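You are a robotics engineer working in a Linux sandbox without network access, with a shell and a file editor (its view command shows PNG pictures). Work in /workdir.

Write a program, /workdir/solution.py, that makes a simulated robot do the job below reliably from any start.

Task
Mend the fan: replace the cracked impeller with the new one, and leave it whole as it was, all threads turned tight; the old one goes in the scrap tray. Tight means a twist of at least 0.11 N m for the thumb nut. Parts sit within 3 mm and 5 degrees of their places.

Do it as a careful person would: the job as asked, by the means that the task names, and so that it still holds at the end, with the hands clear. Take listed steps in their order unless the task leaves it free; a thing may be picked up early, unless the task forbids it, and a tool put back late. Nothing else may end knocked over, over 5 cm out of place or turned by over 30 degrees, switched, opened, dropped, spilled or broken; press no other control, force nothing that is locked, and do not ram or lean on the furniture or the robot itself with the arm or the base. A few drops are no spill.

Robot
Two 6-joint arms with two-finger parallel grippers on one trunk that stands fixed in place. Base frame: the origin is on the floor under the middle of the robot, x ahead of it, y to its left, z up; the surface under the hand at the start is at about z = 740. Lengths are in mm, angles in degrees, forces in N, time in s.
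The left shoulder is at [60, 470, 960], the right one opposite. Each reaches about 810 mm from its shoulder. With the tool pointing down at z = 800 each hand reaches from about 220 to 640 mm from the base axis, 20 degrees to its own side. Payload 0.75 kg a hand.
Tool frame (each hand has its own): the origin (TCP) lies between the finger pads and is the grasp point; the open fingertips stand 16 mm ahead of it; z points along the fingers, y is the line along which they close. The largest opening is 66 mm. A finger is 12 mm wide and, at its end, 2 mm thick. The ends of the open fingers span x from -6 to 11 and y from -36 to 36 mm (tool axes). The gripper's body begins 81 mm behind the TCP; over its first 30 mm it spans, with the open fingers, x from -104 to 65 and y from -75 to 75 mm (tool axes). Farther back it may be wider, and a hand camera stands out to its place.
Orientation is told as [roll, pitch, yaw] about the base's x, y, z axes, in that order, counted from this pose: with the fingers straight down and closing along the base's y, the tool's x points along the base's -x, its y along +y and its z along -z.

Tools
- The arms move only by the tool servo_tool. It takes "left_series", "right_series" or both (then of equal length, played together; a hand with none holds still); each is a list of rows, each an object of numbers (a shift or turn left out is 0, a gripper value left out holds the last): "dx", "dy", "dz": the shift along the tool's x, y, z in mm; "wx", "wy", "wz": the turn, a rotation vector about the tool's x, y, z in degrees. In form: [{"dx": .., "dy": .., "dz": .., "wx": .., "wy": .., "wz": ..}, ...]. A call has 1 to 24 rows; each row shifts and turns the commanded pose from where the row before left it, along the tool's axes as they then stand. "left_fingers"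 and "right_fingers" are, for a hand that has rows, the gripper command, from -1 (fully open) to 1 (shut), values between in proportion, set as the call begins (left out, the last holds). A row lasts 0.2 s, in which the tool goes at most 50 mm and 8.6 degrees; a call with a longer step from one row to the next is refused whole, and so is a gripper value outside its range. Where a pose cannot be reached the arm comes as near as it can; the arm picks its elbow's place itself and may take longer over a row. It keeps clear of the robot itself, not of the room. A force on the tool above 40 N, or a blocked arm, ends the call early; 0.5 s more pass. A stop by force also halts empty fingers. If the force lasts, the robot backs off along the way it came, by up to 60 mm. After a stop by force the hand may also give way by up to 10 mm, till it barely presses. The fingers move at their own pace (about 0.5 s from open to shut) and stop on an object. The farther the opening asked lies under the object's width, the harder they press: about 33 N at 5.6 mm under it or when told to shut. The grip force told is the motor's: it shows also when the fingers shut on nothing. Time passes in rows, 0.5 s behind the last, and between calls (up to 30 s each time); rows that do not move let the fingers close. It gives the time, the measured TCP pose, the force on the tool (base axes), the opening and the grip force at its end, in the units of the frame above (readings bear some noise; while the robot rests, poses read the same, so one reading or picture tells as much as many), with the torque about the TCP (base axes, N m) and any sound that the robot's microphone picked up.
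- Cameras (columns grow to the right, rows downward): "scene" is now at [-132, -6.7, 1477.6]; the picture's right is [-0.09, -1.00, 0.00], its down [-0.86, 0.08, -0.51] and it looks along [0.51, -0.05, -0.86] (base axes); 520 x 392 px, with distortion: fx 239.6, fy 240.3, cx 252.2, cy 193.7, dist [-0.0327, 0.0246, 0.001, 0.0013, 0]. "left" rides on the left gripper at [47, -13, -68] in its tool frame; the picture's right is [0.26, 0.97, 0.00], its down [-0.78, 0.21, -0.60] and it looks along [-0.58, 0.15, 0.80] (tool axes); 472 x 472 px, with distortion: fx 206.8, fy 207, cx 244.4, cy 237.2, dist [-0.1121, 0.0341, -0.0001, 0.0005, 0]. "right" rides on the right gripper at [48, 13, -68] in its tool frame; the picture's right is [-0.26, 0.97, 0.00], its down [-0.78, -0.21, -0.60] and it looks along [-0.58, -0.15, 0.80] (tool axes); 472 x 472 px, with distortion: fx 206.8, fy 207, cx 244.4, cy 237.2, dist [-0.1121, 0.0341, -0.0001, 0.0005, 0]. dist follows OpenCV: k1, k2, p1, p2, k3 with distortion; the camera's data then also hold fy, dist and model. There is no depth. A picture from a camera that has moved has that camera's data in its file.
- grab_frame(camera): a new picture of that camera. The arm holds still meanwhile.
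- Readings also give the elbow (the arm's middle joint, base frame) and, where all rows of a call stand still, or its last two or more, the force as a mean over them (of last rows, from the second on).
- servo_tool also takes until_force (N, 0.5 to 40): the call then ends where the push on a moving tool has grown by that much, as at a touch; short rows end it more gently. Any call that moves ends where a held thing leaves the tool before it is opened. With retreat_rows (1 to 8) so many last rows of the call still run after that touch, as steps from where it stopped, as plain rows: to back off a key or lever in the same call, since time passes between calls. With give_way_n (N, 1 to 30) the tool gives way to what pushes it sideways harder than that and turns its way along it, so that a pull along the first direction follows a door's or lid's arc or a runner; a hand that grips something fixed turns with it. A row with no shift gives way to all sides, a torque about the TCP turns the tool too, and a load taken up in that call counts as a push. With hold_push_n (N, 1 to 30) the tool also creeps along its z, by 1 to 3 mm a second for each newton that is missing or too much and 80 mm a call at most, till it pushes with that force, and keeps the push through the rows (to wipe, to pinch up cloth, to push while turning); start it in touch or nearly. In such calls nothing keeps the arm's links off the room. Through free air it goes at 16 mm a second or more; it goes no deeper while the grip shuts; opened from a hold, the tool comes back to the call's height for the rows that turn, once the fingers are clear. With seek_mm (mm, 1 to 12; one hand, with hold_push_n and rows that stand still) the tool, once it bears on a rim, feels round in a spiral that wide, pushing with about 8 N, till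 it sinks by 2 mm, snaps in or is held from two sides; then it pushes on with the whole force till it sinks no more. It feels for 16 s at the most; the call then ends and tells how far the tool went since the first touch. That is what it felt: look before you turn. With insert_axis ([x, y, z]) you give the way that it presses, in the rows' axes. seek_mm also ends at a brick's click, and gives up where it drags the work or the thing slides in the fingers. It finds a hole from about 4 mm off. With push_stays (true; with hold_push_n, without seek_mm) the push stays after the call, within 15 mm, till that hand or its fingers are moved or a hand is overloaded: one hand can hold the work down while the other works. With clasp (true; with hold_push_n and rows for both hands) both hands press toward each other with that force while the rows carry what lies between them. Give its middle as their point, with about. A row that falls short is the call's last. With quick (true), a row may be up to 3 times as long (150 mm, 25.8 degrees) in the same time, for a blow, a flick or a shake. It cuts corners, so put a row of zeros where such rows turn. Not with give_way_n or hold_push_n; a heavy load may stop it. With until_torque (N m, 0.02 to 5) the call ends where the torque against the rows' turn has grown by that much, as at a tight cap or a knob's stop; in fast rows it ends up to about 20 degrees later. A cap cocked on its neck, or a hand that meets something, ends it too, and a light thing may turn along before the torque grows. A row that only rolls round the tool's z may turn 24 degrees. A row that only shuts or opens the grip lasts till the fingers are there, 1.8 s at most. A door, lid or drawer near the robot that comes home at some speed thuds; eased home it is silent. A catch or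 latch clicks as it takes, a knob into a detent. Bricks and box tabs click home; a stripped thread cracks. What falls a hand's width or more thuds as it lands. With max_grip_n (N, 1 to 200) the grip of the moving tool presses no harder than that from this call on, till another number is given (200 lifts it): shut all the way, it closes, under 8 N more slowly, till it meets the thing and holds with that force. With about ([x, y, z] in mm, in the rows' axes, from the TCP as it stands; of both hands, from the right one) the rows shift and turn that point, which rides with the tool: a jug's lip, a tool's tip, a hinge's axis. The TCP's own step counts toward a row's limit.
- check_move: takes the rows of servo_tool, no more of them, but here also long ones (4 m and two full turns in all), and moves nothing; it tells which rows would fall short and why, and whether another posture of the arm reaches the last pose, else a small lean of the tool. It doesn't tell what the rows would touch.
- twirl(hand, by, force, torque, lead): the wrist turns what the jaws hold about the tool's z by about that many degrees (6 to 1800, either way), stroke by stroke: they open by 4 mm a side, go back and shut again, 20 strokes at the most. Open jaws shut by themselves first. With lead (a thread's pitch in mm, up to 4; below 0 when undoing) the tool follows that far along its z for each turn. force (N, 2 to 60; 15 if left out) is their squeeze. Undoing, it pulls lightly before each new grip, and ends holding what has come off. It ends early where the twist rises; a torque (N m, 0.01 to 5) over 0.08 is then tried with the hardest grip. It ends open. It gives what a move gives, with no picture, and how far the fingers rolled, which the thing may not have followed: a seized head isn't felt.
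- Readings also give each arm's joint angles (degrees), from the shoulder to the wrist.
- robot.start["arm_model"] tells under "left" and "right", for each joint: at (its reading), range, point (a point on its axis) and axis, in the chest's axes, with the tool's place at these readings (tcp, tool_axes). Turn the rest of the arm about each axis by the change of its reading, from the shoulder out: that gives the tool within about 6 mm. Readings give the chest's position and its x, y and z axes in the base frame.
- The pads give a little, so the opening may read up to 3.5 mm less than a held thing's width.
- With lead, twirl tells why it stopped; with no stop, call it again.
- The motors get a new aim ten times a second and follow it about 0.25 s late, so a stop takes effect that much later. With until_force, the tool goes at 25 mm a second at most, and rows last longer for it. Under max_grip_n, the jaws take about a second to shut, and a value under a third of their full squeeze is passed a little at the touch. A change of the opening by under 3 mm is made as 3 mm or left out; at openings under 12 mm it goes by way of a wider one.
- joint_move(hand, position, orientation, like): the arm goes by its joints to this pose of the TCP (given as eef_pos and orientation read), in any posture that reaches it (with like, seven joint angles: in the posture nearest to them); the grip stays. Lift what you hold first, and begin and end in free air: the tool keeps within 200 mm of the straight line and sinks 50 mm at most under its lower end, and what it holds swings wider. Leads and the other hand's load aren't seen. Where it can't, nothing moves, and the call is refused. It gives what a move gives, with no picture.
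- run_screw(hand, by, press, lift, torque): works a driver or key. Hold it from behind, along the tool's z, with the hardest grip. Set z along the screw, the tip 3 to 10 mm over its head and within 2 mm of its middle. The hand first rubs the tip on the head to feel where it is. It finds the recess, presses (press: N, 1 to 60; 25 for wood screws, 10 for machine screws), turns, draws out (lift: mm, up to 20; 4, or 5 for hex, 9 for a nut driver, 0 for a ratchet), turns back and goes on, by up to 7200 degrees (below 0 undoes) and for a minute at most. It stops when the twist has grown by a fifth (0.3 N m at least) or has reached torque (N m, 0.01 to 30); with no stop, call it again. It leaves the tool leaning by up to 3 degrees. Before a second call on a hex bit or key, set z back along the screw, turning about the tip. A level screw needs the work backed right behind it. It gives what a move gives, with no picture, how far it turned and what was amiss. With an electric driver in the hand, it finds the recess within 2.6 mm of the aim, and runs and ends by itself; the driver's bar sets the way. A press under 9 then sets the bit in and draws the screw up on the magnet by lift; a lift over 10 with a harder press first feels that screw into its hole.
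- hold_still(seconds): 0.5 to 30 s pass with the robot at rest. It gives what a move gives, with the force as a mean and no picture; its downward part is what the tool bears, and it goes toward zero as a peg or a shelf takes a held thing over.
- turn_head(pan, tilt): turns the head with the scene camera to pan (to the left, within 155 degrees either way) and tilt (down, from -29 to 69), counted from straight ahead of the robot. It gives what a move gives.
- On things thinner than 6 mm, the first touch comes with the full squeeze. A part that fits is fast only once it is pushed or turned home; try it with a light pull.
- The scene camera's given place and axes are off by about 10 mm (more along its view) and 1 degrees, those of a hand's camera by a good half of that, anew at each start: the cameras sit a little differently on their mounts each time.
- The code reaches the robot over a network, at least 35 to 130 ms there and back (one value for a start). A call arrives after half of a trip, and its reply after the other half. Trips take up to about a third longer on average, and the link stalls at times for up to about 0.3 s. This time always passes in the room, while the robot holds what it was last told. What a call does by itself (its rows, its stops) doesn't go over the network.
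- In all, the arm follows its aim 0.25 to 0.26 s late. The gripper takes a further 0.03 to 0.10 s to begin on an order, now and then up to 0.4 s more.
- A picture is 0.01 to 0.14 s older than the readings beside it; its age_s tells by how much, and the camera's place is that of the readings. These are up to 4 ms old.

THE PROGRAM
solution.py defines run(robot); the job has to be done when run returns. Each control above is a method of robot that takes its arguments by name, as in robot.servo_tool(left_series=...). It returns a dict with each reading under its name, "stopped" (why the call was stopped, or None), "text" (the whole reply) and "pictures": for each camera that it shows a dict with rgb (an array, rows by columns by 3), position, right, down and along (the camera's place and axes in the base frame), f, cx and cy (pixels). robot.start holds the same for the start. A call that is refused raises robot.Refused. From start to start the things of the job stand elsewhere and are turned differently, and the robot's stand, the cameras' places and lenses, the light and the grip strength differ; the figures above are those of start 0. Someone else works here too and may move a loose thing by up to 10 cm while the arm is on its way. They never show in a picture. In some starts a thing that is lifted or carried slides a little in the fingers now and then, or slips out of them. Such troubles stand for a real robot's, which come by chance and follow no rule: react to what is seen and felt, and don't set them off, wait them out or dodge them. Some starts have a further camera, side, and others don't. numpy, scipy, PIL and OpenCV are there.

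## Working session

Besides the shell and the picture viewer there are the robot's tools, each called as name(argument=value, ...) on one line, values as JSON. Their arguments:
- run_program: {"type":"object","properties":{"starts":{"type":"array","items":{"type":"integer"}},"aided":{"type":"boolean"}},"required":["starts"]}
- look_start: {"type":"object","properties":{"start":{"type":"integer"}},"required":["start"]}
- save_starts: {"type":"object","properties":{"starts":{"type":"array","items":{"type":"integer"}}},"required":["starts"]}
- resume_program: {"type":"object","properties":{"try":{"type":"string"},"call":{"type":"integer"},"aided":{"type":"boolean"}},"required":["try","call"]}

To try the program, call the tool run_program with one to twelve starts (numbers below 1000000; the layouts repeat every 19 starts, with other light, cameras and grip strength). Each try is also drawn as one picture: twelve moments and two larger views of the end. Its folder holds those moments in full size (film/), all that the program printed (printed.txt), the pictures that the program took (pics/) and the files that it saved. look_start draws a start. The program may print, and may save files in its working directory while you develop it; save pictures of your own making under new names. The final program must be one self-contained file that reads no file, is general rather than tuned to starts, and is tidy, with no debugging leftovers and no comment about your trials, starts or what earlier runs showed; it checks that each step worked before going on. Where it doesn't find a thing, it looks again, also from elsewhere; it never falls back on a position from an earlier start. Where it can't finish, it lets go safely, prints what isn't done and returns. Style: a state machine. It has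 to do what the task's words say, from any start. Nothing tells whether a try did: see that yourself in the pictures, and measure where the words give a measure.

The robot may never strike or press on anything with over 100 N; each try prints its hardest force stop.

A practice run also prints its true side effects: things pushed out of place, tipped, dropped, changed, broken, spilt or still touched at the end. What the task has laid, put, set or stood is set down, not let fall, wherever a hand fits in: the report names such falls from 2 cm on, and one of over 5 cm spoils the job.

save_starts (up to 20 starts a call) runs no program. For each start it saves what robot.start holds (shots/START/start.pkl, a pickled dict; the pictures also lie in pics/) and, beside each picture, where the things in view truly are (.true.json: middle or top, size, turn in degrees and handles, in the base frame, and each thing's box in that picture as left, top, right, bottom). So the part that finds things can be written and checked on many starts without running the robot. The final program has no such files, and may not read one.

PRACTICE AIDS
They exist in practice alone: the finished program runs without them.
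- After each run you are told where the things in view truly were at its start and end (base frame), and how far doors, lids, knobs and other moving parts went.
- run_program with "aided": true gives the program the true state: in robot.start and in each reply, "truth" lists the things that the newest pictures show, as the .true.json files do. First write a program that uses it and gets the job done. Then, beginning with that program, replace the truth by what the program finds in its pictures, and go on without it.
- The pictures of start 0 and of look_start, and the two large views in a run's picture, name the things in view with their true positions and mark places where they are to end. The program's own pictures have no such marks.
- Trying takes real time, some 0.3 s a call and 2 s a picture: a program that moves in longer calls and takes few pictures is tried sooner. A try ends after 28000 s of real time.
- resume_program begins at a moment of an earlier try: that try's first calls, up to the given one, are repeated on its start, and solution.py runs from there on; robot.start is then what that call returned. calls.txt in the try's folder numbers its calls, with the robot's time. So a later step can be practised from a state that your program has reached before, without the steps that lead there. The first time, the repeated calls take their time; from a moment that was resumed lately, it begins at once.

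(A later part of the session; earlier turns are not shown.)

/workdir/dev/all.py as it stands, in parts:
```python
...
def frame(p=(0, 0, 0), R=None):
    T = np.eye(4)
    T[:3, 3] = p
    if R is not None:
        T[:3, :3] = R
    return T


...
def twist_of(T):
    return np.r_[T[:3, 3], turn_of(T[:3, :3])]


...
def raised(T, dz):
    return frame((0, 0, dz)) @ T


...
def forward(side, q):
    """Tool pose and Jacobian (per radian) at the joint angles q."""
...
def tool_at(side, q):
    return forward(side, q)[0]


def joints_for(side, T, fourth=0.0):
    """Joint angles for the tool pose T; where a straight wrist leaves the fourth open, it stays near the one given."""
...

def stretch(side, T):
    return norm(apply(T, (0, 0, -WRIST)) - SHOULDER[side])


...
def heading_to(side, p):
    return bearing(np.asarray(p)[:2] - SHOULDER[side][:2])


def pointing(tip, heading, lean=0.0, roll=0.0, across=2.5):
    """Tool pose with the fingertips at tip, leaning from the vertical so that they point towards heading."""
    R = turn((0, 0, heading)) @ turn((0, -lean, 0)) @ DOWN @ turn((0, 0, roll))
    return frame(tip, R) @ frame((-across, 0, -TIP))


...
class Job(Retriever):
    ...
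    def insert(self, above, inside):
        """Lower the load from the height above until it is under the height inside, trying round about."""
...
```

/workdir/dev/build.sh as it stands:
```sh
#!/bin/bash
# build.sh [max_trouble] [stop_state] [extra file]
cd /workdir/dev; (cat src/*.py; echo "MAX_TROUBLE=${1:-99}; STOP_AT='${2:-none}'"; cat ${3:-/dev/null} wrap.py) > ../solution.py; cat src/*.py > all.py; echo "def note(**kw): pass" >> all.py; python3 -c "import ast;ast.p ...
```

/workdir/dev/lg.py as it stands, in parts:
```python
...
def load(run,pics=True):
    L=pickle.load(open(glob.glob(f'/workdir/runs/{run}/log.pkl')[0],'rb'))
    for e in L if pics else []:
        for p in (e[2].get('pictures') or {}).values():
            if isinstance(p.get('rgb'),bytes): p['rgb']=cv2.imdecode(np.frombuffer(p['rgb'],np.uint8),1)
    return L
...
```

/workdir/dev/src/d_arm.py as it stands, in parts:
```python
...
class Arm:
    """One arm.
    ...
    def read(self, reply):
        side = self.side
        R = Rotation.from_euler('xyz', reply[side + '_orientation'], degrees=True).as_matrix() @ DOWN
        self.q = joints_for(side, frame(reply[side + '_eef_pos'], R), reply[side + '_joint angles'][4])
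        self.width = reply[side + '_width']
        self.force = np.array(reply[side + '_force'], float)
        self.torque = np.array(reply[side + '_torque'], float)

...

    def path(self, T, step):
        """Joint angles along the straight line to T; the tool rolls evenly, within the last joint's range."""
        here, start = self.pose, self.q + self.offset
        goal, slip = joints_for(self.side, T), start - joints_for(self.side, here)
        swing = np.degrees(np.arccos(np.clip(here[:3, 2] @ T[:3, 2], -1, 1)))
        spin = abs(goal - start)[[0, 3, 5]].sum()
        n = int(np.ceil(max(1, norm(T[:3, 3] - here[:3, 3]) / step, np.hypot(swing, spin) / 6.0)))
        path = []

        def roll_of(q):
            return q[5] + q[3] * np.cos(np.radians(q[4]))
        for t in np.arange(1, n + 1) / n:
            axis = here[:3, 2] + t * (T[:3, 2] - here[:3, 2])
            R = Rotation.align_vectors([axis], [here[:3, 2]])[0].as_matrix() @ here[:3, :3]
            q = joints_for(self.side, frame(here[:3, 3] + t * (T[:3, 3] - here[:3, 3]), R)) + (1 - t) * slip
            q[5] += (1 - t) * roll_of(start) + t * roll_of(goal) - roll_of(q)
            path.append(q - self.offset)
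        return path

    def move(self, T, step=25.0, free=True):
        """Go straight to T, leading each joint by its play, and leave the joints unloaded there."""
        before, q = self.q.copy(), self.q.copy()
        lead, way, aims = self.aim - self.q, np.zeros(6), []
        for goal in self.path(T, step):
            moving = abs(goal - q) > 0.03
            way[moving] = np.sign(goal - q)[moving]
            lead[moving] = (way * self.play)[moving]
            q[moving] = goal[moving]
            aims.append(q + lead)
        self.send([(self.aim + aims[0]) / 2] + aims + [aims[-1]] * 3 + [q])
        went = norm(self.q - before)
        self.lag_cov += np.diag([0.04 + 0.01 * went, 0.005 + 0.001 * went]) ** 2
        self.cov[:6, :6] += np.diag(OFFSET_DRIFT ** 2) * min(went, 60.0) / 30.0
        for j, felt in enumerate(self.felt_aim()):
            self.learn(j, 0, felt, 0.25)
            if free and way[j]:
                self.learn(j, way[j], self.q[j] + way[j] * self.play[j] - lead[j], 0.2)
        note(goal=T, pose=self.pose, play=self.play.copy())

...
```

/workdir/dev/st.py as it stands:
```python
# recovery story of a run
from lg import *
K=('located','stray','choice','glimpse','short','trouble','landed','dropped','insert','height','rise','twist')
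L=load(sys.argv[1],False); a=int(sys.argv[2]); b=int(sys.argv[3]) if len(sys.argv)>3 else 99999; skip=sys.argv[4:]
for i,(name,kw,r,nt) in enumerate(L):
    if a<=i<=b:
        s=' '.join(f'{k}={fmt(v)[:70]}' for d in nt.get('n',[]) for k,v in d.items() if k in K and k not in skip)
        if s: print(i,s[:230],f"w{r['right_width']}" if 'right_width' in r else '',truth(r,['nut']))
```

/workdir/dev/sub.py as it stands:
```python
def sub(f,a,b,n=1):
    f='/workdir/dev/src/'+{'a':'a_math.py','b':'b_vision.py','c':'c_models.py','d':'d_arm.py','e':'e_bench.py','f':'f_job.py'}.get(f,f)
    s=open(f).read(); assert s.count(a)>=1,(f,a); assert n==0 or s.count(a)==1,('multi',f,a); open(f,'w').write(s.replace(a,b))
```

```bash
cd /workdir/dev; python3 lg.py 027_start81 519 533 a nut housing | cut -c1-330; python3 lg.py 027_start82 0 999 n nut housing | grep -n "short=\|trouble" | cut -c1-260 | head
```

```text
519 R share=1.00 obj=(412.5 -62.6 740.0 y-84.9) glimpse=(0.94 [-0.1  0.5  0. ]) using:410,-65,768,y-85,t0 b nut:394,-104,761,y43,t67
520 r7 F[0.6 1.1 0.4] w42.6 goal=(389.6 -101.5 793.9 y-4.9) pose=(389.7 -100.5 795.4 y-4.5)   using:410,-65,768,y-85,t0 b nut:394,-104,761,y43,t67
521 R share=0.99 obj=(412.4 -62.6 740.0 y-84.9) glimpse=(0.96 [ 0.  -0.3  0.2]) using:410,-65,768,y-85,t0 b nut:394,-104,761,y43,t67
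522 r6 F[-0.6 -0.9 -0.4] w42.6 goal=(389.7 -101.6 788.2 y-4.9) pose=(389.0 -101.6 787.7 y-4.8)   using:410,-65,768,y-85,t0 b nut:394,-104,761,y43,t67
523 r6 F[-0.1 -1.1  0.1] w42.6 goal=(389.7 -101.6 783.7 y-4.9) pose=(389.7 -102.3 782.6 y-4.9)   using:410,-65,768,y-85,t0 b nut:394,-104,761,y43,t67
524 r6 F[ 1.3  1.7 -1.1] w42.6 goal=(389.7 -101.6 779.7 y-4.9) pose=(389.6 -101.6 778.0 y-4.9)   using:410,-65,768,y-85,t0 b nut:394,-104,761,y43,t67
525 r6 F[ 1.6  2.2 -0.3] w42.6 goal=(389.7 -101.6 775.7 y-4.9) pose=(390.4 -100.6 775.8 y-4.9)   using:410,-65,768,y-85,t0 b nut:394,-104,761,y43,t67
526 r6 F[-1.1 -1.3 -0.4] w42.6 goal=(389.7 -101.6 772.2 y-4.9) pose=(388.8 -101.8 772.8 y-4.8) short=[-0.8 -0.2  0.6]   using:410,-65,768,y-85,t0 b nut:394,-104,761,y43,t67
527 r4 [ 389.6 -103.9  773.9] F[ 1.2  0.3 -1.7] w26.9    using:410,-62,768,y-83,t0 b nut:398,-103,761,y39,t67
528 r18 F[-0.4 -0.9 -5.5] w26.2 goal=(391.3 -103.4 823.4 y-6.7) pose=(388.4 -105.8 815.7 y-6.3)   using:400,-62,804,y-76,t6 b nut:394,-106,803,y38,t66
529 r8 F[-1.2 -1.5 -5.4] w26.2 goal=(388.4 -105.8 840.6 y-6.3) pose=(385.2 -108.8 833.2 y-6.1) trouble=row 23 steps farther than a row can; nothing moved state=do_up_nut   using:396,-65,821,y-76,t7 b nut:391,-109,821,y38,t66
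530 r6 F[ 1.3  3.1 -4.3] w26.2 goal=(385.2 -108.8 840.7 y-6.1) pose=(383.4 -109.9 835.9 y-6.1) trouble=row 24 steps farther than a row can; nothing moved state=do_up_nut   using:394,-66,823,y-76,t7 b nut:389,-110,823,y38,t65
531 r6 F[ 2.4  1.4 -5.1] w26.2 goal=(383.4 -109.9 840.8 y-6.1) pose=(381.8 -110.9 837.0 y-5.9) trouble=row 24 steps farther than a row can; nothing moved state=do_up_nut   using:393,-67,824,y-76,t7 b nut:388,-111,824,y38,t65
532 r6 F[ 1.8  2.3 -4. ] w26.2 goal=(381.8 -110.9 840.8 y-5.9) pose=(380.3 -111.9 837.7 y-5.8) trouble=row 24 steps farther than a row can; nothing moved state=do_up_nut   using:391,-68,824,y-76,t8 b nut:386,-112,825,y38,t64
533 r6 F[ 1.5  2.1 -4.6] w26.2 goal=(380.3 -111.9 840.8 y-5.8) pose=(380.1 -112.6 838.7 y-5.6) trouble=row 24 steps farther than a row can; nothing moved state=do_up_nut trouble=row 24 steps farther than a row can; nothing moved   using:390,-69,825,y-76,t8 b nut:386,-113,826,y38,t64
44:203 r4 F[ 2.   2.6 -1.8] w0.0 dropped=((thumb nut undo_nut) 23.42 84.05 0.00) trouble=injected state=undo_nut   using:403,-60,768,y-96,t0 b nut:427,-96,774,y95,t62
58:285 r6 F[ 0.6  1.6 -1.6] w42.9 short=[ 0.8  0.1 -0.2]   using:403,-60,768,y-96,t0 b nut:368,-66,755,y-173,t0
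70:356 R share=0.02 obj=(573.5 -253.0 740.0 y0.0) share=0.31 obj=(608.8 -259.2 740.0 y0.0) trouble=the new impeller is not where it was state=fit_new using:403,-60,768,y-96,t0
88:492 r4 F[1.5 1.9 0.6] w0.0 dropped=((thumb nut do_up_nut) 24.38 68.96 0.00) trouble=injected state=do_up_nut   using:402,-61,768,y-96,t0 b nut:393,-98,772,y32,t24
103:567 r6 F[-1.4 -2.8  0.6] w42.6 short=[-0.3 -0.8  0.4]   using:402,-61,768,y-96,t0 b nut:381,-98,760,y85,t90
104:570 r8 F[ 1.   2.  -5.7] w24.7 trouble=row 22 steps farther than a row can; nothing moved state=do_up_nut   using:382,-61,821,y-83,t5 b nut:374,-105,817,y83,t88
105:571 r6 F[-1.5 -1.7 -5.6] w24.7 trouble=row 22 steps farther than a row can; nothing moved state=do_up_nut   using:379,-63,825,y-82,t6 b nut:372,-107,822,y82,t87
106:572 r6 F[ 1.6  2.4 -5.3] w24.7 trouble=row 23 steps farther than a row can; nothing moved state=do_up_nut   using:378,-64,825,y-83,t6 b nut:370,-108,822,y81,t87
107:573 r6 F[ 1.5  3.8 -4.9] w24.9 trouble=row 23 steps farther than a row can; nothing moved state=do_up_nut   using:377,-64,826,y-83,t7 b nut:369,-109,824,y80,t87
108:574 r6 F[ 1.2  1.3 -4.7] w24.9 trouble=row 23 steps farther than a row can; nothing moved state=do_up_nut trouble=row 23 steps farther than a row can; nothing moved state=do_up_nut trouble=row 23 steps farther than a row can; nothing moved   using:375,-65,
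```

```bash
cd /workdir/dev; ls ../runs/027_start81 ../runs/027_start81/film; cat pp.py; python3 pp.py 027_start81 1.5 519 521
```

```text
../runs/027_start81:
calls.txt
film
film.png
log.pkl
pics
printed.txt
solution.py

../runs/027_start81/film:
00_0s.png
01_31s.png
02_77s.png
03_115s.png
04_170s.png
05_265s.png
06_367s.png
07_616s.png
08_720s.png
09_848s.png
10_1034s.png
11_1209s.png
# pictures of a run by call number -> /tmp/m.png
from lg import *
L=load(sys.argv[1]); S=float(sys.argv[2]); ims=[]
for a in sys.argv[3:]:
    if ':' in a and not a.split(':')[0].isdigit(): L=load(a.split(':')[0]); a=a.split(':')[1]
    img=np.asarray(list(L[int(a)][2]['pictures'].values())[0]['rgb']); img=(255*(img/255.)**0.75).astype(np.uint8)
    img=cv2.resize(img[:392,:472],None,fx=S,fy=S,interpolation=cv2.INTER_CUBIC); cv2.putText(img,a,(5,20),0,0.7,(255,255,0),2); ims.append(img)
c=min(len(ims),2 if S>1.4 else 3)
while len(ims)%c: ims.append(ims[0]*0)
cv2.imwrite('/tmp/m.png',np.vstack([np.hstack(ims[i:i+c]) for i in range(0,len(ims),c)])[...,::-1])
```

View /tmp/m.png

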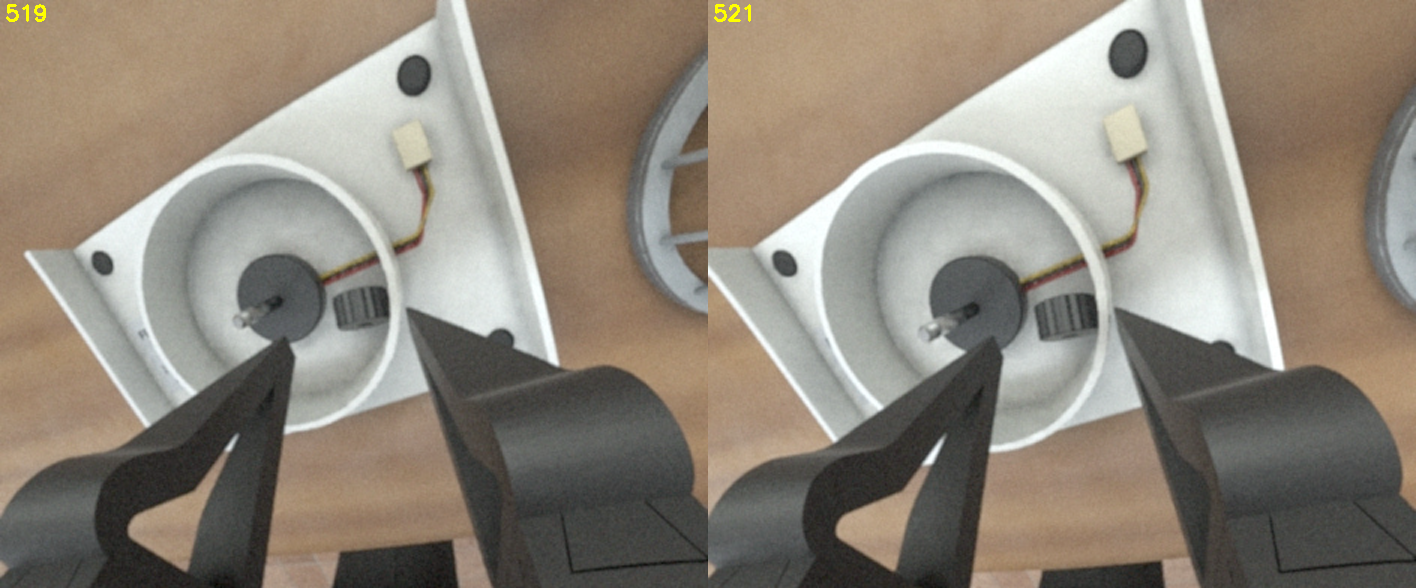

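```bash
cd /workdir/dev; python3 st.py 027_start84 0 9999 rise twist height glimpse | cut -c1-250 | head -50
```

```text
34 landed=1.77 w30.4 b nut:417,-57,798,y-89,t0
95 landed=-0.72 w30.1 b nut:420,-56,797,y-89,t0
193 dropped=((thumb nut undo_nut) 2.62 76.07 0.00) trouble=injected w0.0 b nut:418,-57,802,y-155,t0
211 located=(0.96 (416.5 -56.9 795.4 y-91.2) 1.20) stray=(thumb nut 55.45 0.67 1.20 -87.55)  b nut:418,-57,802,y-155,t0
244 trouble=stopped in row 7 (right hand): the held thing left the tool w0.0 b nut:424,-53,802,y147,t0
303 landed=-0.83 w22.3 b nut:496,-409,747,y-101,t0
351 landed=4.01 w40.3 b nut:496,-409,747,y-101,t0
394 insert=((0.00 0.00) 41.93) w23.2 
446 dropped=((thumb nut do_up_nut) 71.84 69.16 0.00) trouble=injected w0.0 b nut:439,-119,755,y-67,t0
463 located=(0.92 (433.8 -120.8 747.7 y125.4) 0.70) stray=(thumb nut 7.69 71.66 0.70 -52.39) choice=(-9.89 8.00 -149.05 25 18 378)  b nut:439,-119,755,y-67,t0
479 short=[ 2.9  0.5 14.1] w42.8 b nut:439,-119,755,y-67,t0
480 trouble=the fingers did not get hold of the thumb nut w2.2 b nut:437,-128,755,y-69,t0
493 located=(0.90 (429.7 -122.7 748.2 y127.5) 2.48) stray=(thumb nut 8.17 70.34 2.48 -53.76) choice=(-12.67 8.00 22.79 25 18 386)  b nut:437,-127,755,y-69,t0
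507 short=[1.9 0.5 7.7] w43.1 b nut:437,-127,755,y-69,t0
519 landed=7.11 w24.8 b nut:593,-385,756,y-59,t3
531 located=(0.93 (586.9 -381.7 746.2 y115.8) 0.51) stray=(thumb nut 6.25 369.62 0.51 131.10) choice=(-17.34 8.00 28.64 25 18 346)  b nut:592,-385,755,y-60,t0
544 short=[-0.5 -1.5  1.3] w42.8 b nut:592,-385,755,y-60,t0
554 landed=5.76 w25.1 b nut:603,-383,756,y-49,t4
566 located=(0.87 (596.8 -380.3 748.1 y140.4) 8.51) stray=(thumb nut 8.00 372.17 8.51 139.02) choice=(-18.27 0.00 -79.47 25 18 316)  b nut:602,-381,755,y-49,t0
578 short=[ 1.3  0.8 15.7] w43.7 b nut:602,-381,755,y-49,t0
579 trouble=the fingers did not get hold of the thumb nut w0.0 b nut:602,-381,755,y-49,t0
591 located=(0.86 (598.8 -380.9 746.9 y140.2) 17.42) stray=(thumb nut 6.56 372.50 17.42 139.92) choice=(-16.11 0.00 -106.35 25 18 318)  b nut:602,-381,755,y-49,t0
606 short=[0.1 0.8 0.5] w43.1 b nut:602,-381,755,y-49,t0
617 landed=12.40 w22.9 b nut:601,-394,759,y-154,t9
629 located=(0.67 (526.8 -405.6 757.4 y149.1) 103.37)  b nut:596,-390,845,y-156,t5
640 located=(0.67 (436.5 -438.1 767.7 y54.5) 80.41)  b nut:489,-428,847,y-159,t6
650 located=(0.63 (411.8 -294.3 813.2 y13.8) 81.41)  b nut:405,-299,837,y-130,t15
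660 located=(0.58 (428.0 -50.6 813.1 y43.0) 92.61)  b nut:426,-61,841,y-108,t16
670 located=(0.44 (400.6 -176.8 751.0 y66.8) 69.02)  b nut:213,91,747,y180,t180
679 located=(0.00 (358.8 -19.0 758.3 y44.7) 61.73)  b nut:213,91,747,y180,t180
692 located=(0.70 (416.9 -240.4 762.2 y143.9) 106.64)  b nut:213,91,747,y180,t180
722 landed=0.09 w24.8 b nut:213,91,747,y180,t180
726 trouble=the thumb nut is not to be seen w42.8 b nut:213,91,747,y180,t180
740 located=(0.72 (560.6 -349.5 744.7 y45.2) 67.73)  b nut:213,91,747,y180,t180
750 located=(0.59 (689.9 -496.6 762.3 y94.5) 94.35)  b nut:213,91,747,y180,t180
759 located=(0.29 (440.6 -237.4 798.0 y44.9) 56.99)  b nut:213,91,747,y180,t180
768 located=(0.52 (592.2 -332.1 751.2 y-6.8) 84.88)  b nut:213,91,747,y180,t180
777 located=(0.69 (440.5 -205.8 750.0 y81.5) 84.02)  b nut:213,91,747,y180,t180
786 located=(0.51 (443.1 -174.5 797.7 y74.2) 85.54)  b nut:213,91,747,y180,t180
797 located=(1.00 (573.5 -312.9 740.3 y-144.3) 1.28) choice=(-14.62 8.00 92.62 26 18 332)  b nut:213,91,747,y180,t180
811 short=[-1.4 -0.4 -1.2] w43.7 b nut:213,91,747,y180,t180
825 landed=1.81 w24.8 b nut:213,91,747,y180,t180
829 trouble=the thumb nut is not to be seen w42.8 b nut:213,91,747,y180,t180
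841 located=(1.00 (572.6 -432.8 744.0 y-73.0) 6.61) stray=(new impeller 3.89 274.18 6.61 61.73)  b nut:213,91,747,y180,t180
849 located=(0.38 (511.4 -249.8 761.9 y-135.3) 63.35)  b nut:213,91,747,y180,t180
859 located=(0.62 (691.7 -495.8 766.4 y-89.6) 91.99)  b nut:213,91,747,y180,t180
868 located=(0.28 (407.8 -218.6 773.3 y-41.1) 105.65)  b nut:213,91,747,y180,t180
877 located=(0.64 (625.5 -441.8 759.3 y-123.0) 73.23)  b nut:213,91,747,y180,t180
886 located=(0.67 (439.8 -196.0 753.7 y-173.8) 72.97)  b nut:213,91,747,y180,t180
895 located=(0.64 (424.5 -199.2 753.1 y-87.9) 86.89)  b nut:213,91,747,y180,t180
```

```bash
cd /workdir/dev; python3 lg.py 027_start84 480 640 n nut scrap leaf housing guard | cut -c1-420 | sed -n '1,40p' | grep "R \|landed" | head -14;  python3 pp.py 027_start84 1 493 531 566 591 629 627
```

```text
489 R share=0.99 obj=(416.8 -53.2 740.0 y-89.3) using:423,-57,768,y-89,t0 b nut:437,-127,755,y-69,t0 guard:404,-289,768,y-111,t0 scrap:429,329,744,y-110,t0  tray:429,329,752,y-110,t0 aflet:804,-104,873,y-77,t0
491 R share=1.00 obj=(416.2 -53.2 740.0 y-89.2) using:423,-57,768,y-89,t0 b nut:437,-127,755,y-69,t0 guard:404,-289,768,y-111,t0 scrap:429,329,744,y-110,t0  tray:429,329,752,y-110,t0 aflet:804,-104,873,y-77,t0
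493 R share=1.00 obj=(416.7 -53.9 740.0 y-89.3) located=(0.90 (429.7 -122.7 748.2 y127.5) 2.48) stray=(thumb nut 8.17 70.34 2.48 -53.76) choice=(-12.67 8.00 22.79 25 18 386) using:423,-57,768,y-89,t0 b nut:437,-127,755,y-69,t0 guard:404,-289,768,y-111,t0 scrap:429,329,744,y-110,t0  tray:429,329,752,y-110,t0 aflet:804,-104,873,y-77,t0
497 R share=1.00 obj=(416.6 -53.8 740.0 y-89.3) glimpse=(0.88 [ 0.4 -1.8  0.2]) using:423,-57,768,y-89,t0 b nut:437,-127,755,y-69,t0 guard:404,-289,768,y-111,t0 scrap:429,329,744,y-110,t0  tray:429,329,752,y-110,t0 aflet:804,-104,873,y-77,t0
499 R share=1.00 obj=(416.6 -53.7 740.0 y-89.2) glimpse=(0.88 [ 0.  -0.1 -0.1]) using:423,-57,768,y-89,t0 b nut:437,-127,755,y-69,t0 guard:404,-289,768,y-111,t0 scrap:429,329,744,y-110,t0  tray:429,329,752,y-110,t0 aflet:804,-104,873,y-77,t0
519 r6 F[-2.5 -0.6 -0.2] w24.8 landed=7.11   using:588,-316,768,y-92,t0 b nut:593,-385,756,y-59,t3 guard:404,-289,768,y-111,t0 scrap:429,329,744,y-110,t0  tray:429,329,752,y-110,t0 aflet:804,-104,873,y-77,t0
527 R share=0.28 obj=(419.5 -54.1 740.0 y-88.1) using:587,-315,768,y-93,t0 b nut:592,-385,755,y-60,t0 guard:404,-289,768,y-111,t0 scrap:429,329,744,y-110,t0  tray:429,329,752,y-110,t0 aflet:804,-104,873,y-77,t0
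529 R share=0.00 obj=(404.4 -41.8 740.0 y-89.2) using:587,-315,768,y-93,t0 b nut:592,-385,755,y-60,t0 guard:404,-289,768,y-111,t0 scrap:429,329,744,y-110,t0  tray:429,329,752,y-110,t0 aflet:804,-104,873,y-77,t0
531 R share=0.00 obj=(404.4 -41.8 740.0 y-89.2) located=(0.93 (586.9 -381.7 746.2 y115.8) 0.51) stray=(thumb nut 6.25 369.62 0.51 131.10) choice=(-17.34 8.00 28.64 25 18 346) using:587,-315,768,y-93,t0 b nut:592,-385,755,y-60,t0 guard:404,-289,768,y-111,t0 scrap:429,329,744,y-110,t0  tray:429,329,752,y-110,t0 aflet:804,-104,873,y-77,t0
536 R share=0.00 obj=(408.5 -45.8 740.0 y-89.2) glimpse=(0.62 [ 0.1 -0.5 -0.1]) using:587,-315,768,y-93,t0 b nut:592,-385,755,y-60,t0 guard:404,-289,768,y-111,t0 scrap:429,329,744,y-110,t0  tray:429,329,752,y-110,t0 aflet:804,-104,873,y-77,t0
538 R share=0.00 obj=(408.5 -45.8 740.0 y-89.2) glimpse=(0.61 [ 0.1  0.  -0.1]) using:587,-315,768,y-93,t0 b nut:592,-385,755,y-60,t0 guard:404,-289,768,y-111,t0 scrap:429,329,744,y-110,t0  tray:429,329,752,y-110,t0 aflet:804,-104,873,y-77,t0
554 r6 F[-5.4 -0.7  7.7] w25.1 landed=5.76   using:577,-319,768,y-83,t0 b nut:603,-383,756,y-49,t4 guard:404,-289,768,y-111,t0 scrap:429,329,744,y-110,t0  tray:429,329,752,y-110,t0 aflet:804,-104,873,y-77,t0
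562 R share=0.29 obj=(418.3 -53.8 740.0 y-91.3) using:575,-315,768,y-83,t0 b nut:602,-381,755,y-49,t0 guard:404,-289,768,y-111,t0 scrap:429,329,744,y-110,t0  tray:429,329,752,y-110,t0 aflet:804,-104,873,y-77,t0
564 R share=0.00 obj=(404.4 -41.8 740.0 y-89.2) using:575,-315,768,y-83,t0 b nut:602,-381,755,y-49,t0 guard:404,-289,768,y-111,t0 scrap:429,329,744,y-110,t0  tray:429,329,752,y-110,t0 aflet:804,-104,873,y-77,t0
```

View /tmp/m.png

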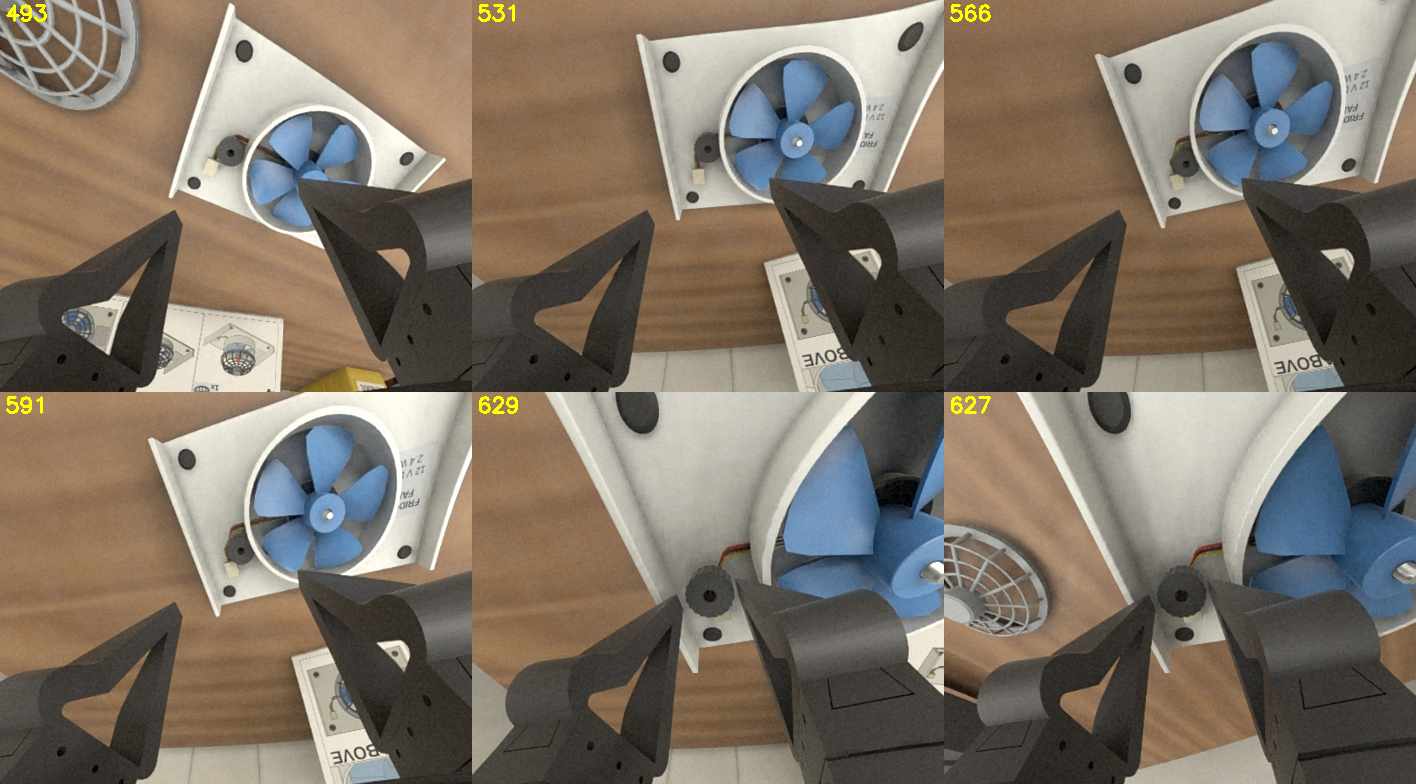

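```bash
cd /workdir/dev; cp -r src src_027; cat sub.py; cat > /tmp/e.py <<'E'
import sys; sys.path.insert(0,'/workdir/dev')
from sub import sub
s=open('/workdir/dev/src/d_arm.py').read()
a=s.index('    def path(self, T, step):'); b=s.index('    def move(self, T')
new='''    def path(self, T, step):
        """Joint angles along the straight line to T. The last joint turns evenly, and so does a wrist that would flip."""
        here, start = self.pose, self.q + self.offset
        goal, slip = joints_for(self.side, T), start - joints_for(self.side, here)
        swing = np.degrees(np.arccos(np.clip(here[:3, 2] @ T[:3, 2], -1, 1)))
        spin = abs(goal - start)[[0, 3, 5]].sum()
        n = int(np.ceil(max(1, norm(T[:3, 3] - here[:3, 3]) / step, np.hypot(swing, spin) / 6.0)))
        path, evenly, line = [], np.linspace(start, goal, n + 1)[1:], np.linspace(here, T, n + 1)[1:]
        for t, pose, even in zip(np.arange(1, n + 1) / n, line, evenly):
            R = Rotation.align_vectors([pose[:3, 2]], [here[:3, 2]])[0].as_matrix() @ here[:3, :3]
            path.append(np.r_[(joints_for(self.side, frame(pose[:3, 3], R)) + (1 - t) * slip)[:5], even[5]])
        if abs(np.diff(np.array([start] + path) - np.vstack([start, evenly]), axis=0)[:, 3]).max() > 2:
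            path = [placed(self.side, q, pose[:3, 3]) for q, pose in zip(evenly, line)]
        return [q - self.offset for q in path]

'''
open('/workdir/dev/src/d_arm.py','w').write(s[:a]+new+s[b:])
sub('a','''def stretch(side, T):''','''def placed(side, q, p):
    """The joint angles q with the first three changed so that the TCP is at p."""
    for _ in range(4):
        T, J = forward(side, q)
        q = q + np.r_[np.degrees(np.linalg.solve(J[:3, :3], p - T[:3, 3])), 0, 0, 0]
    return q


def stretch(side, T):''')
E
python3 /tmp/e.py; ./build.sh
cat > tp.py <<'E'
# offline test of Arm.path on all logged moves and on random leaning ones
from lg import *
import os
def rows(side,qs):
    P=[tool_at(side,q) for q in qs]; V=np.array([twist_of(inv(a)@b) for a,b in zip(P,P[1:])]); return norm(V[:,:3],axis=1).max(),norm(V[:,3:],axis=1).max()
class A(Arm):
    def __init__(s,side,q): s.side,s.q,s.offset=side,q,np.zeros(6)
calls=[0]; _p=placed
def placed(*a): calls[0]+=1; return _p(*a)
for run in sys.argv[1:]:
  for d in sorted(glob.glob(f'/workdir/runs/{run}_start*')):
    L=load(os.path.basename(d),False); prev={}; n=0; fb=[]; worst=(0,0)
    for i,(name,kw,r,nt) in enumerate(L):
        if name=='servo_tool':
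            s='left' if 'left_series' in kw else 'right'
            for k in nt.get('n',[]):
                if 'goal' in k and s in prev:
                    q=np.array(prev[s])[[0,1,3,4,5,6]]; a=A(s,joints_for(s,k['pose'] if False else prev[s+'p'],q[3])); calls[0]=0
                    p=a.path(k['goal'],25); n+=1; w=rows(s,[a.q]+p); worst=np.maximum(worst,w)
                    if calls[0]: fb.append((i,s[0],len(p),round(w[1],1)))
                if 'goal' in k: prev[s+'p']=k['pose']; prev[s]=r[s+'_joint angles']
    print(d[-8:],n,worst,fb)
E
python3 tp.py 024 027
```

```text
def sub(f,a,b,n=1):
    f='/workdir/dev/src/'+{'a':'a_math.py','b':'b_vision.py','c':'c_models.py','d':'d_arm.py','e':'e_bench.py','f':'f_job.py'}.get(f,f)
    s=open(f).read(); assert s.count(a)>=1,(f,a); assert n==0 or s.count(a)==1,('multi',f,a); open(f,'w').write(s.replace(a,b))
_start39 296 [25.   6.5] []
_start66 326 [24.9  6.3] []
_start73 338 [24.9  6.8] []
_start76 288 [25.   7.1] []
_start78 228 [24.9  7. ] []
_start79 463 [24.9  6.7] []
_start76 585 [25.   7.7] []
_start77 298 [24.9  6.5] []
_start78 318 [25.   6.4] []
_start79 329 [25.   7.2] []
_start80 431 [24.9  7.1] []
_start81 309 [25.   6.9] []
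_start82 347 [25.   6.8] []
_start83 263 [25.   6.6] []
_start84 560 [25.   7.2] []
_start85 628 [25.   7.9] []
_start86 373 [25.   6.3] []
_start87 606 [25.   7.1] []
```

```bash
cd /workdir/dev; cat > tp2.py <<'E'
from lg import *
def rows(side,qs):
    P=[tool_at(side,q) for q in qs]; V=np.array([twist_of(inv(a)@b) for a,b in zip(P,P[1:])]); return norm(V[:,:3],axis=1).max(),norm(V[:,3:],axis=1).max()
class A(Arm):
    def __init__(s,side,q): s.side,s.q,s.offset=side,q,np.zeros(6)
calls=[0]; _p=placed
def placed(*a): calls[0]+=1; return _p(*a)
rng=np.random.default_rng(0); out=[]
def rp():
    while True:
        p=(rng.uniform(280,650),rng.uniform(-550,0),rng.uniform(750,860))
        T=pointing(p,rng.uniform(-180,180) if rng.random()<.5 else heading_to('right',p),rng.uniform(0,48),rng.uniform(-170,170))
        if stretch('right',T)<592 and abs(joints_for('right',T)[5])<170: return T
for k in range(1500):
    S=rp(); T=rp() if rng.random()<.6 else raised(S,rng.uniform(-60,60))
    if stretch('right',T)>592: continue
    a=A('right',joints_for('right',S)); calls[0]=0; p=a.path(T,25); w=rows('right',[a.q]+p)
    e=twist_of(inv(tool_at('right',p[-1]))@T); Q=np.array([a.q]+p)
    out.append((*w,calls[0]>0,norm(e[:3]),norm(e[3:]),abs(np.diff(Q,axis=0)).max(),abs(Q[:,4]).min()))
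o=np.array(out); np.set_printoptions(precision=2)
for f in (0,1):
    m=o[o[:,2]==f]; print(f,len(m),m.max(0),np.percentile(m,99,axis=0),(m[:,1]>8.3).sum())
E
python3 tp2.py
```

```text
0 1498 [ 24.99   8.68   0.     5.43  18.5   16.16 113.74] [24.86  7.15  0.    0.56  0.24  9.81 94.59] 2Traceback (most recent call last):
  File "/workdir/dev/tp2.py", line 22, in <module>
    m=o[o[:,2]==f]; print(f,len(m),m.max(0),np.percentile(m,99,axis=0),(m[:,1]>8.3).sum())
                                   ~~~~~^^^
    return umr_maximum(a, axis, None, out, keepdims, initial, where)
ValueError: zero-size array to reduction operation maximum which has no identity
```

```bash
cd /workdir/dev; sed -i 's/^def placed(\*a): calls\[0\]+=1; return _p(\*a)/def placed(*a): calls[0]+=1; return _p(*a)\nimport lg; lg.placed=placed/' tp.py tp2.py
sed -i "s/if stretch('right',T)<592 and abs(joints_for('right',T)\[5\])<170: return T/q=abs(joints_for('right',T))\n        if stretch('right',T)<592 and q[5]<170 and q[3]<60 and (q[4]>12 or q[3]<1e-3): return T/" tp2.py; python3 tp2.py; python3 tp.py 024 027
```

```text
0 1264 [ 24.99   8.51   0.     1.59   0.46  16.16 112.24] [24.84  7.14  0.    0.19  0.05 10.15 95.31] 1
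1 233 [24.99  7.88  1.    0.    0.08 12.41 70.24] [24.83  7.5   1.    0.    0.08 11.4  53.69] 0
_start39 296 [25.   6.5] [(53, 'r', 17, np.float64(4.7)), (325, 'r', 17, np.float64(4.7)), (341, 'r', 10, np.float64(4.2))]
_start66 326 [24.9  6.3] [(8, 'l', 17, np.float64(4.7)), (10, 'l', 17, np.float64(4.7)), (11, 'r', 13, np.float64(4.5)), (266, 'l', 34, np.float64(6.0)), (358, 'r', 18, np.float64(4.5)), (546, 'r', 18, np.float64(4.5))]
_start73 338 [24.9  6.8] [(8, 'l', 16, np.float64(4.7)), (10, 'l', 16, np.float64(4.7)), (11, 'r', 12, np.float64(4.5)), (23, 'l', 16, np.float64(4.7)), (25, 'l', 16, np.float64(4.7)), (26, 'r', 11, np.float64(4.7)), (70, 'l', 16, np.float64(4.6)), (278, 'r', 10, np.float64(4.5)), (380, 'r', 18, np.float64(4.4)), (396, 'r', 10, np.float64(4.5)), (553, 'r', 18, np.float64(4.5)), (597, 'l', 16, np.float64(4.6))]
_start76 288 [25.   7.1] [(8, 'r', 13, np.float64(4.6)), (49, 'r', 17, np.float64(4.4)), (254, 'l', 13, np.float64(4.4)), (306, 'r', 17, np.float64(4.4)), (529, 'r', 13, np.float64(4.7))]
_start78 228 [24.9  7. ] [(8, 'r', 17, np.float64(4.6)), (10, 'r', 17, np.float64(4.7)), (223, 'l', 7, np.float64(5.2)), (278, 'r', 17, np.float64(4.5)), (461, 'r', 17, np.float64(4.5))]
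_start79 463 [24.9  6.7] [(8, 'l', 17, np.float64(4.6)), (10, 'l', 17, np.float64(4.6)), (11, 'r', 11, np.float64(4.5)), (46, 'l', 18, np.float64(4.6)), (277, 'l', 36, np.float64(6.0)), (385, 'r', 18, np.float64(4.5)), (402, 'r', 11, np.float64(4.3)), (468, 'r', 11, np.float64(4.3)), (541, 'r', 11, np.float64(4.4)), (729, 'r', 18, np.float64(4.4)), (765, 'l', 18, np.float64(4.5))]
_start76 585 [25.   7.7] [(8, 'r', 13, np.float64(4.7)), (42, 'r', 17, np.float64(4.4)), (219, 'r', 15, np.float64(4.7)), (257, 'r', 15, np.float64(4.5)), (308, 'l', 12, np.float64(4.7)), (345, 'l', 12, np.float64(4.7)), (399, 'r', 17, np.float64(4.5)), (453, 'r', 17, np.float64(4.4)), (905, 'r', 17, np.float64(4.6))]
_start77 298 [24.9  6.5] [(47, 'r', 17, np.float64(4.7)), (340, 'l', 7, np.float64(4.8)), (393, 'r', 18, np.float64(4.5)), (408, 'r', 10, np.float64(4.3)), (535, 'r', 14, np.float64(5.7))]
_start78 318 [25.   6.4] [(8, 'r', 17, np.float64(4.6)), (10, 'r', 17, np.float64(4.7)), (334, 'r', 17, np.float64(4.5)), (401, 'r', 19, np.float64(5.5))]
_start79 329 [25.   7.2] [(8, 'l', 17, np.float64(4.5)), (10, 'l', 17, np.float64(4.6)), (11, 'r', 11, np.float64(4.5)), (45, 'l', 18, np.float64(4.5)), (281, 'r', 28, np.float64(5.5)), (299, 'r', 8, np.float64(6.8)), (308, 'r', 10, np.float64(4.8)), (409, 'r', 18, np.float64(4.4)), (425, 'r', 11, np.float64(4.2))]
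_start80 431 [24.9  7.1] [(51, 'r', 18, np.float64(4.4)), (327, 'l', 9, np.float64(4.6)), (379, 'r', 18, np.float64(4.5))]
_start81 309 [25.   6.9] [(57, 'r', 18, np.float64(4.5)), (380, 'r', 18, np.float64(4.5)), (463, 'r', 17, np.float64(4.8))]
_start82 347 [25.   6.8] [(222, 'r', 17, np.float64(4.5)), (265, 'r', 16, np.float64(4.6)), (456, 'r', 17, np.float64(4.6))]
_start83 263 [25.   6.6] [(8, 'r', 18, np.float64(4.5)), (10, 'r', 18, np.float64(4.5)), (222, 'l', 12, np.float64(4.5)), (267, 'l', 13, np.float64(4.4)), (268, 'r', 10, np.float64(4.7)), (326, 'r', 18, np.float64(4.5)), (469, 'r', 11, np.float64(6.6))]
_start84 560 [25.   7.2] [(8, 'r', 15, np.float64(4.7)), (42, 'r', 18, np.float64(4.5)), (412, 'r', 18, np.float64(4.6)), (685, 'r', 13, np.float64(4.6)), (788, 'r', 15, np.float64(4.5)), (897, 'r', 15, np.float64(4.5)), (901, 'r', 25, np.float64(4.7)), (990, 'r', 12, np.float64(4.6))]
_start85 628 [25.   7.9] [(255, 'r', 16, np.float64(4.5)), (300, 'r', 17, np.float64(4.5)), (393, 'r', 12, np.float64(4.7)), (446, 'r', 18, np.float64(4.4)), (498, 'r', 18, np.float64(4.5)), (978, 'r', 18, np.float64(4.5))]
_start86 373 [25.   6.3] [(53, 'r', 18, np.float64(4.4)), (402, 'r', 17, np.float64(4.7))]
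_start87 606 [25.   7.1] [(8, 'r', 16, np.float64(4.5)), (46, 'r', 17, np.float64(4.4)), (386, 'r', 17, np.float64(4.5)), (403, 'r', 10, np.float64(4.3)), (499, 'r', 15, np.float64(2.7)), (576, 'r', 17, np.float64(4.4)), (763, 'r', 15, np.float64(6.7)), (766, 'r', 36, np.float64(1.3)), (774, 'r', 39, np.float64(0.6)), (775, 'r', 12, np.float64(2.9)), (816, 'r', 8, np.float64(7.1)), (840, 'r', 10, np.float64(4.3))]
```

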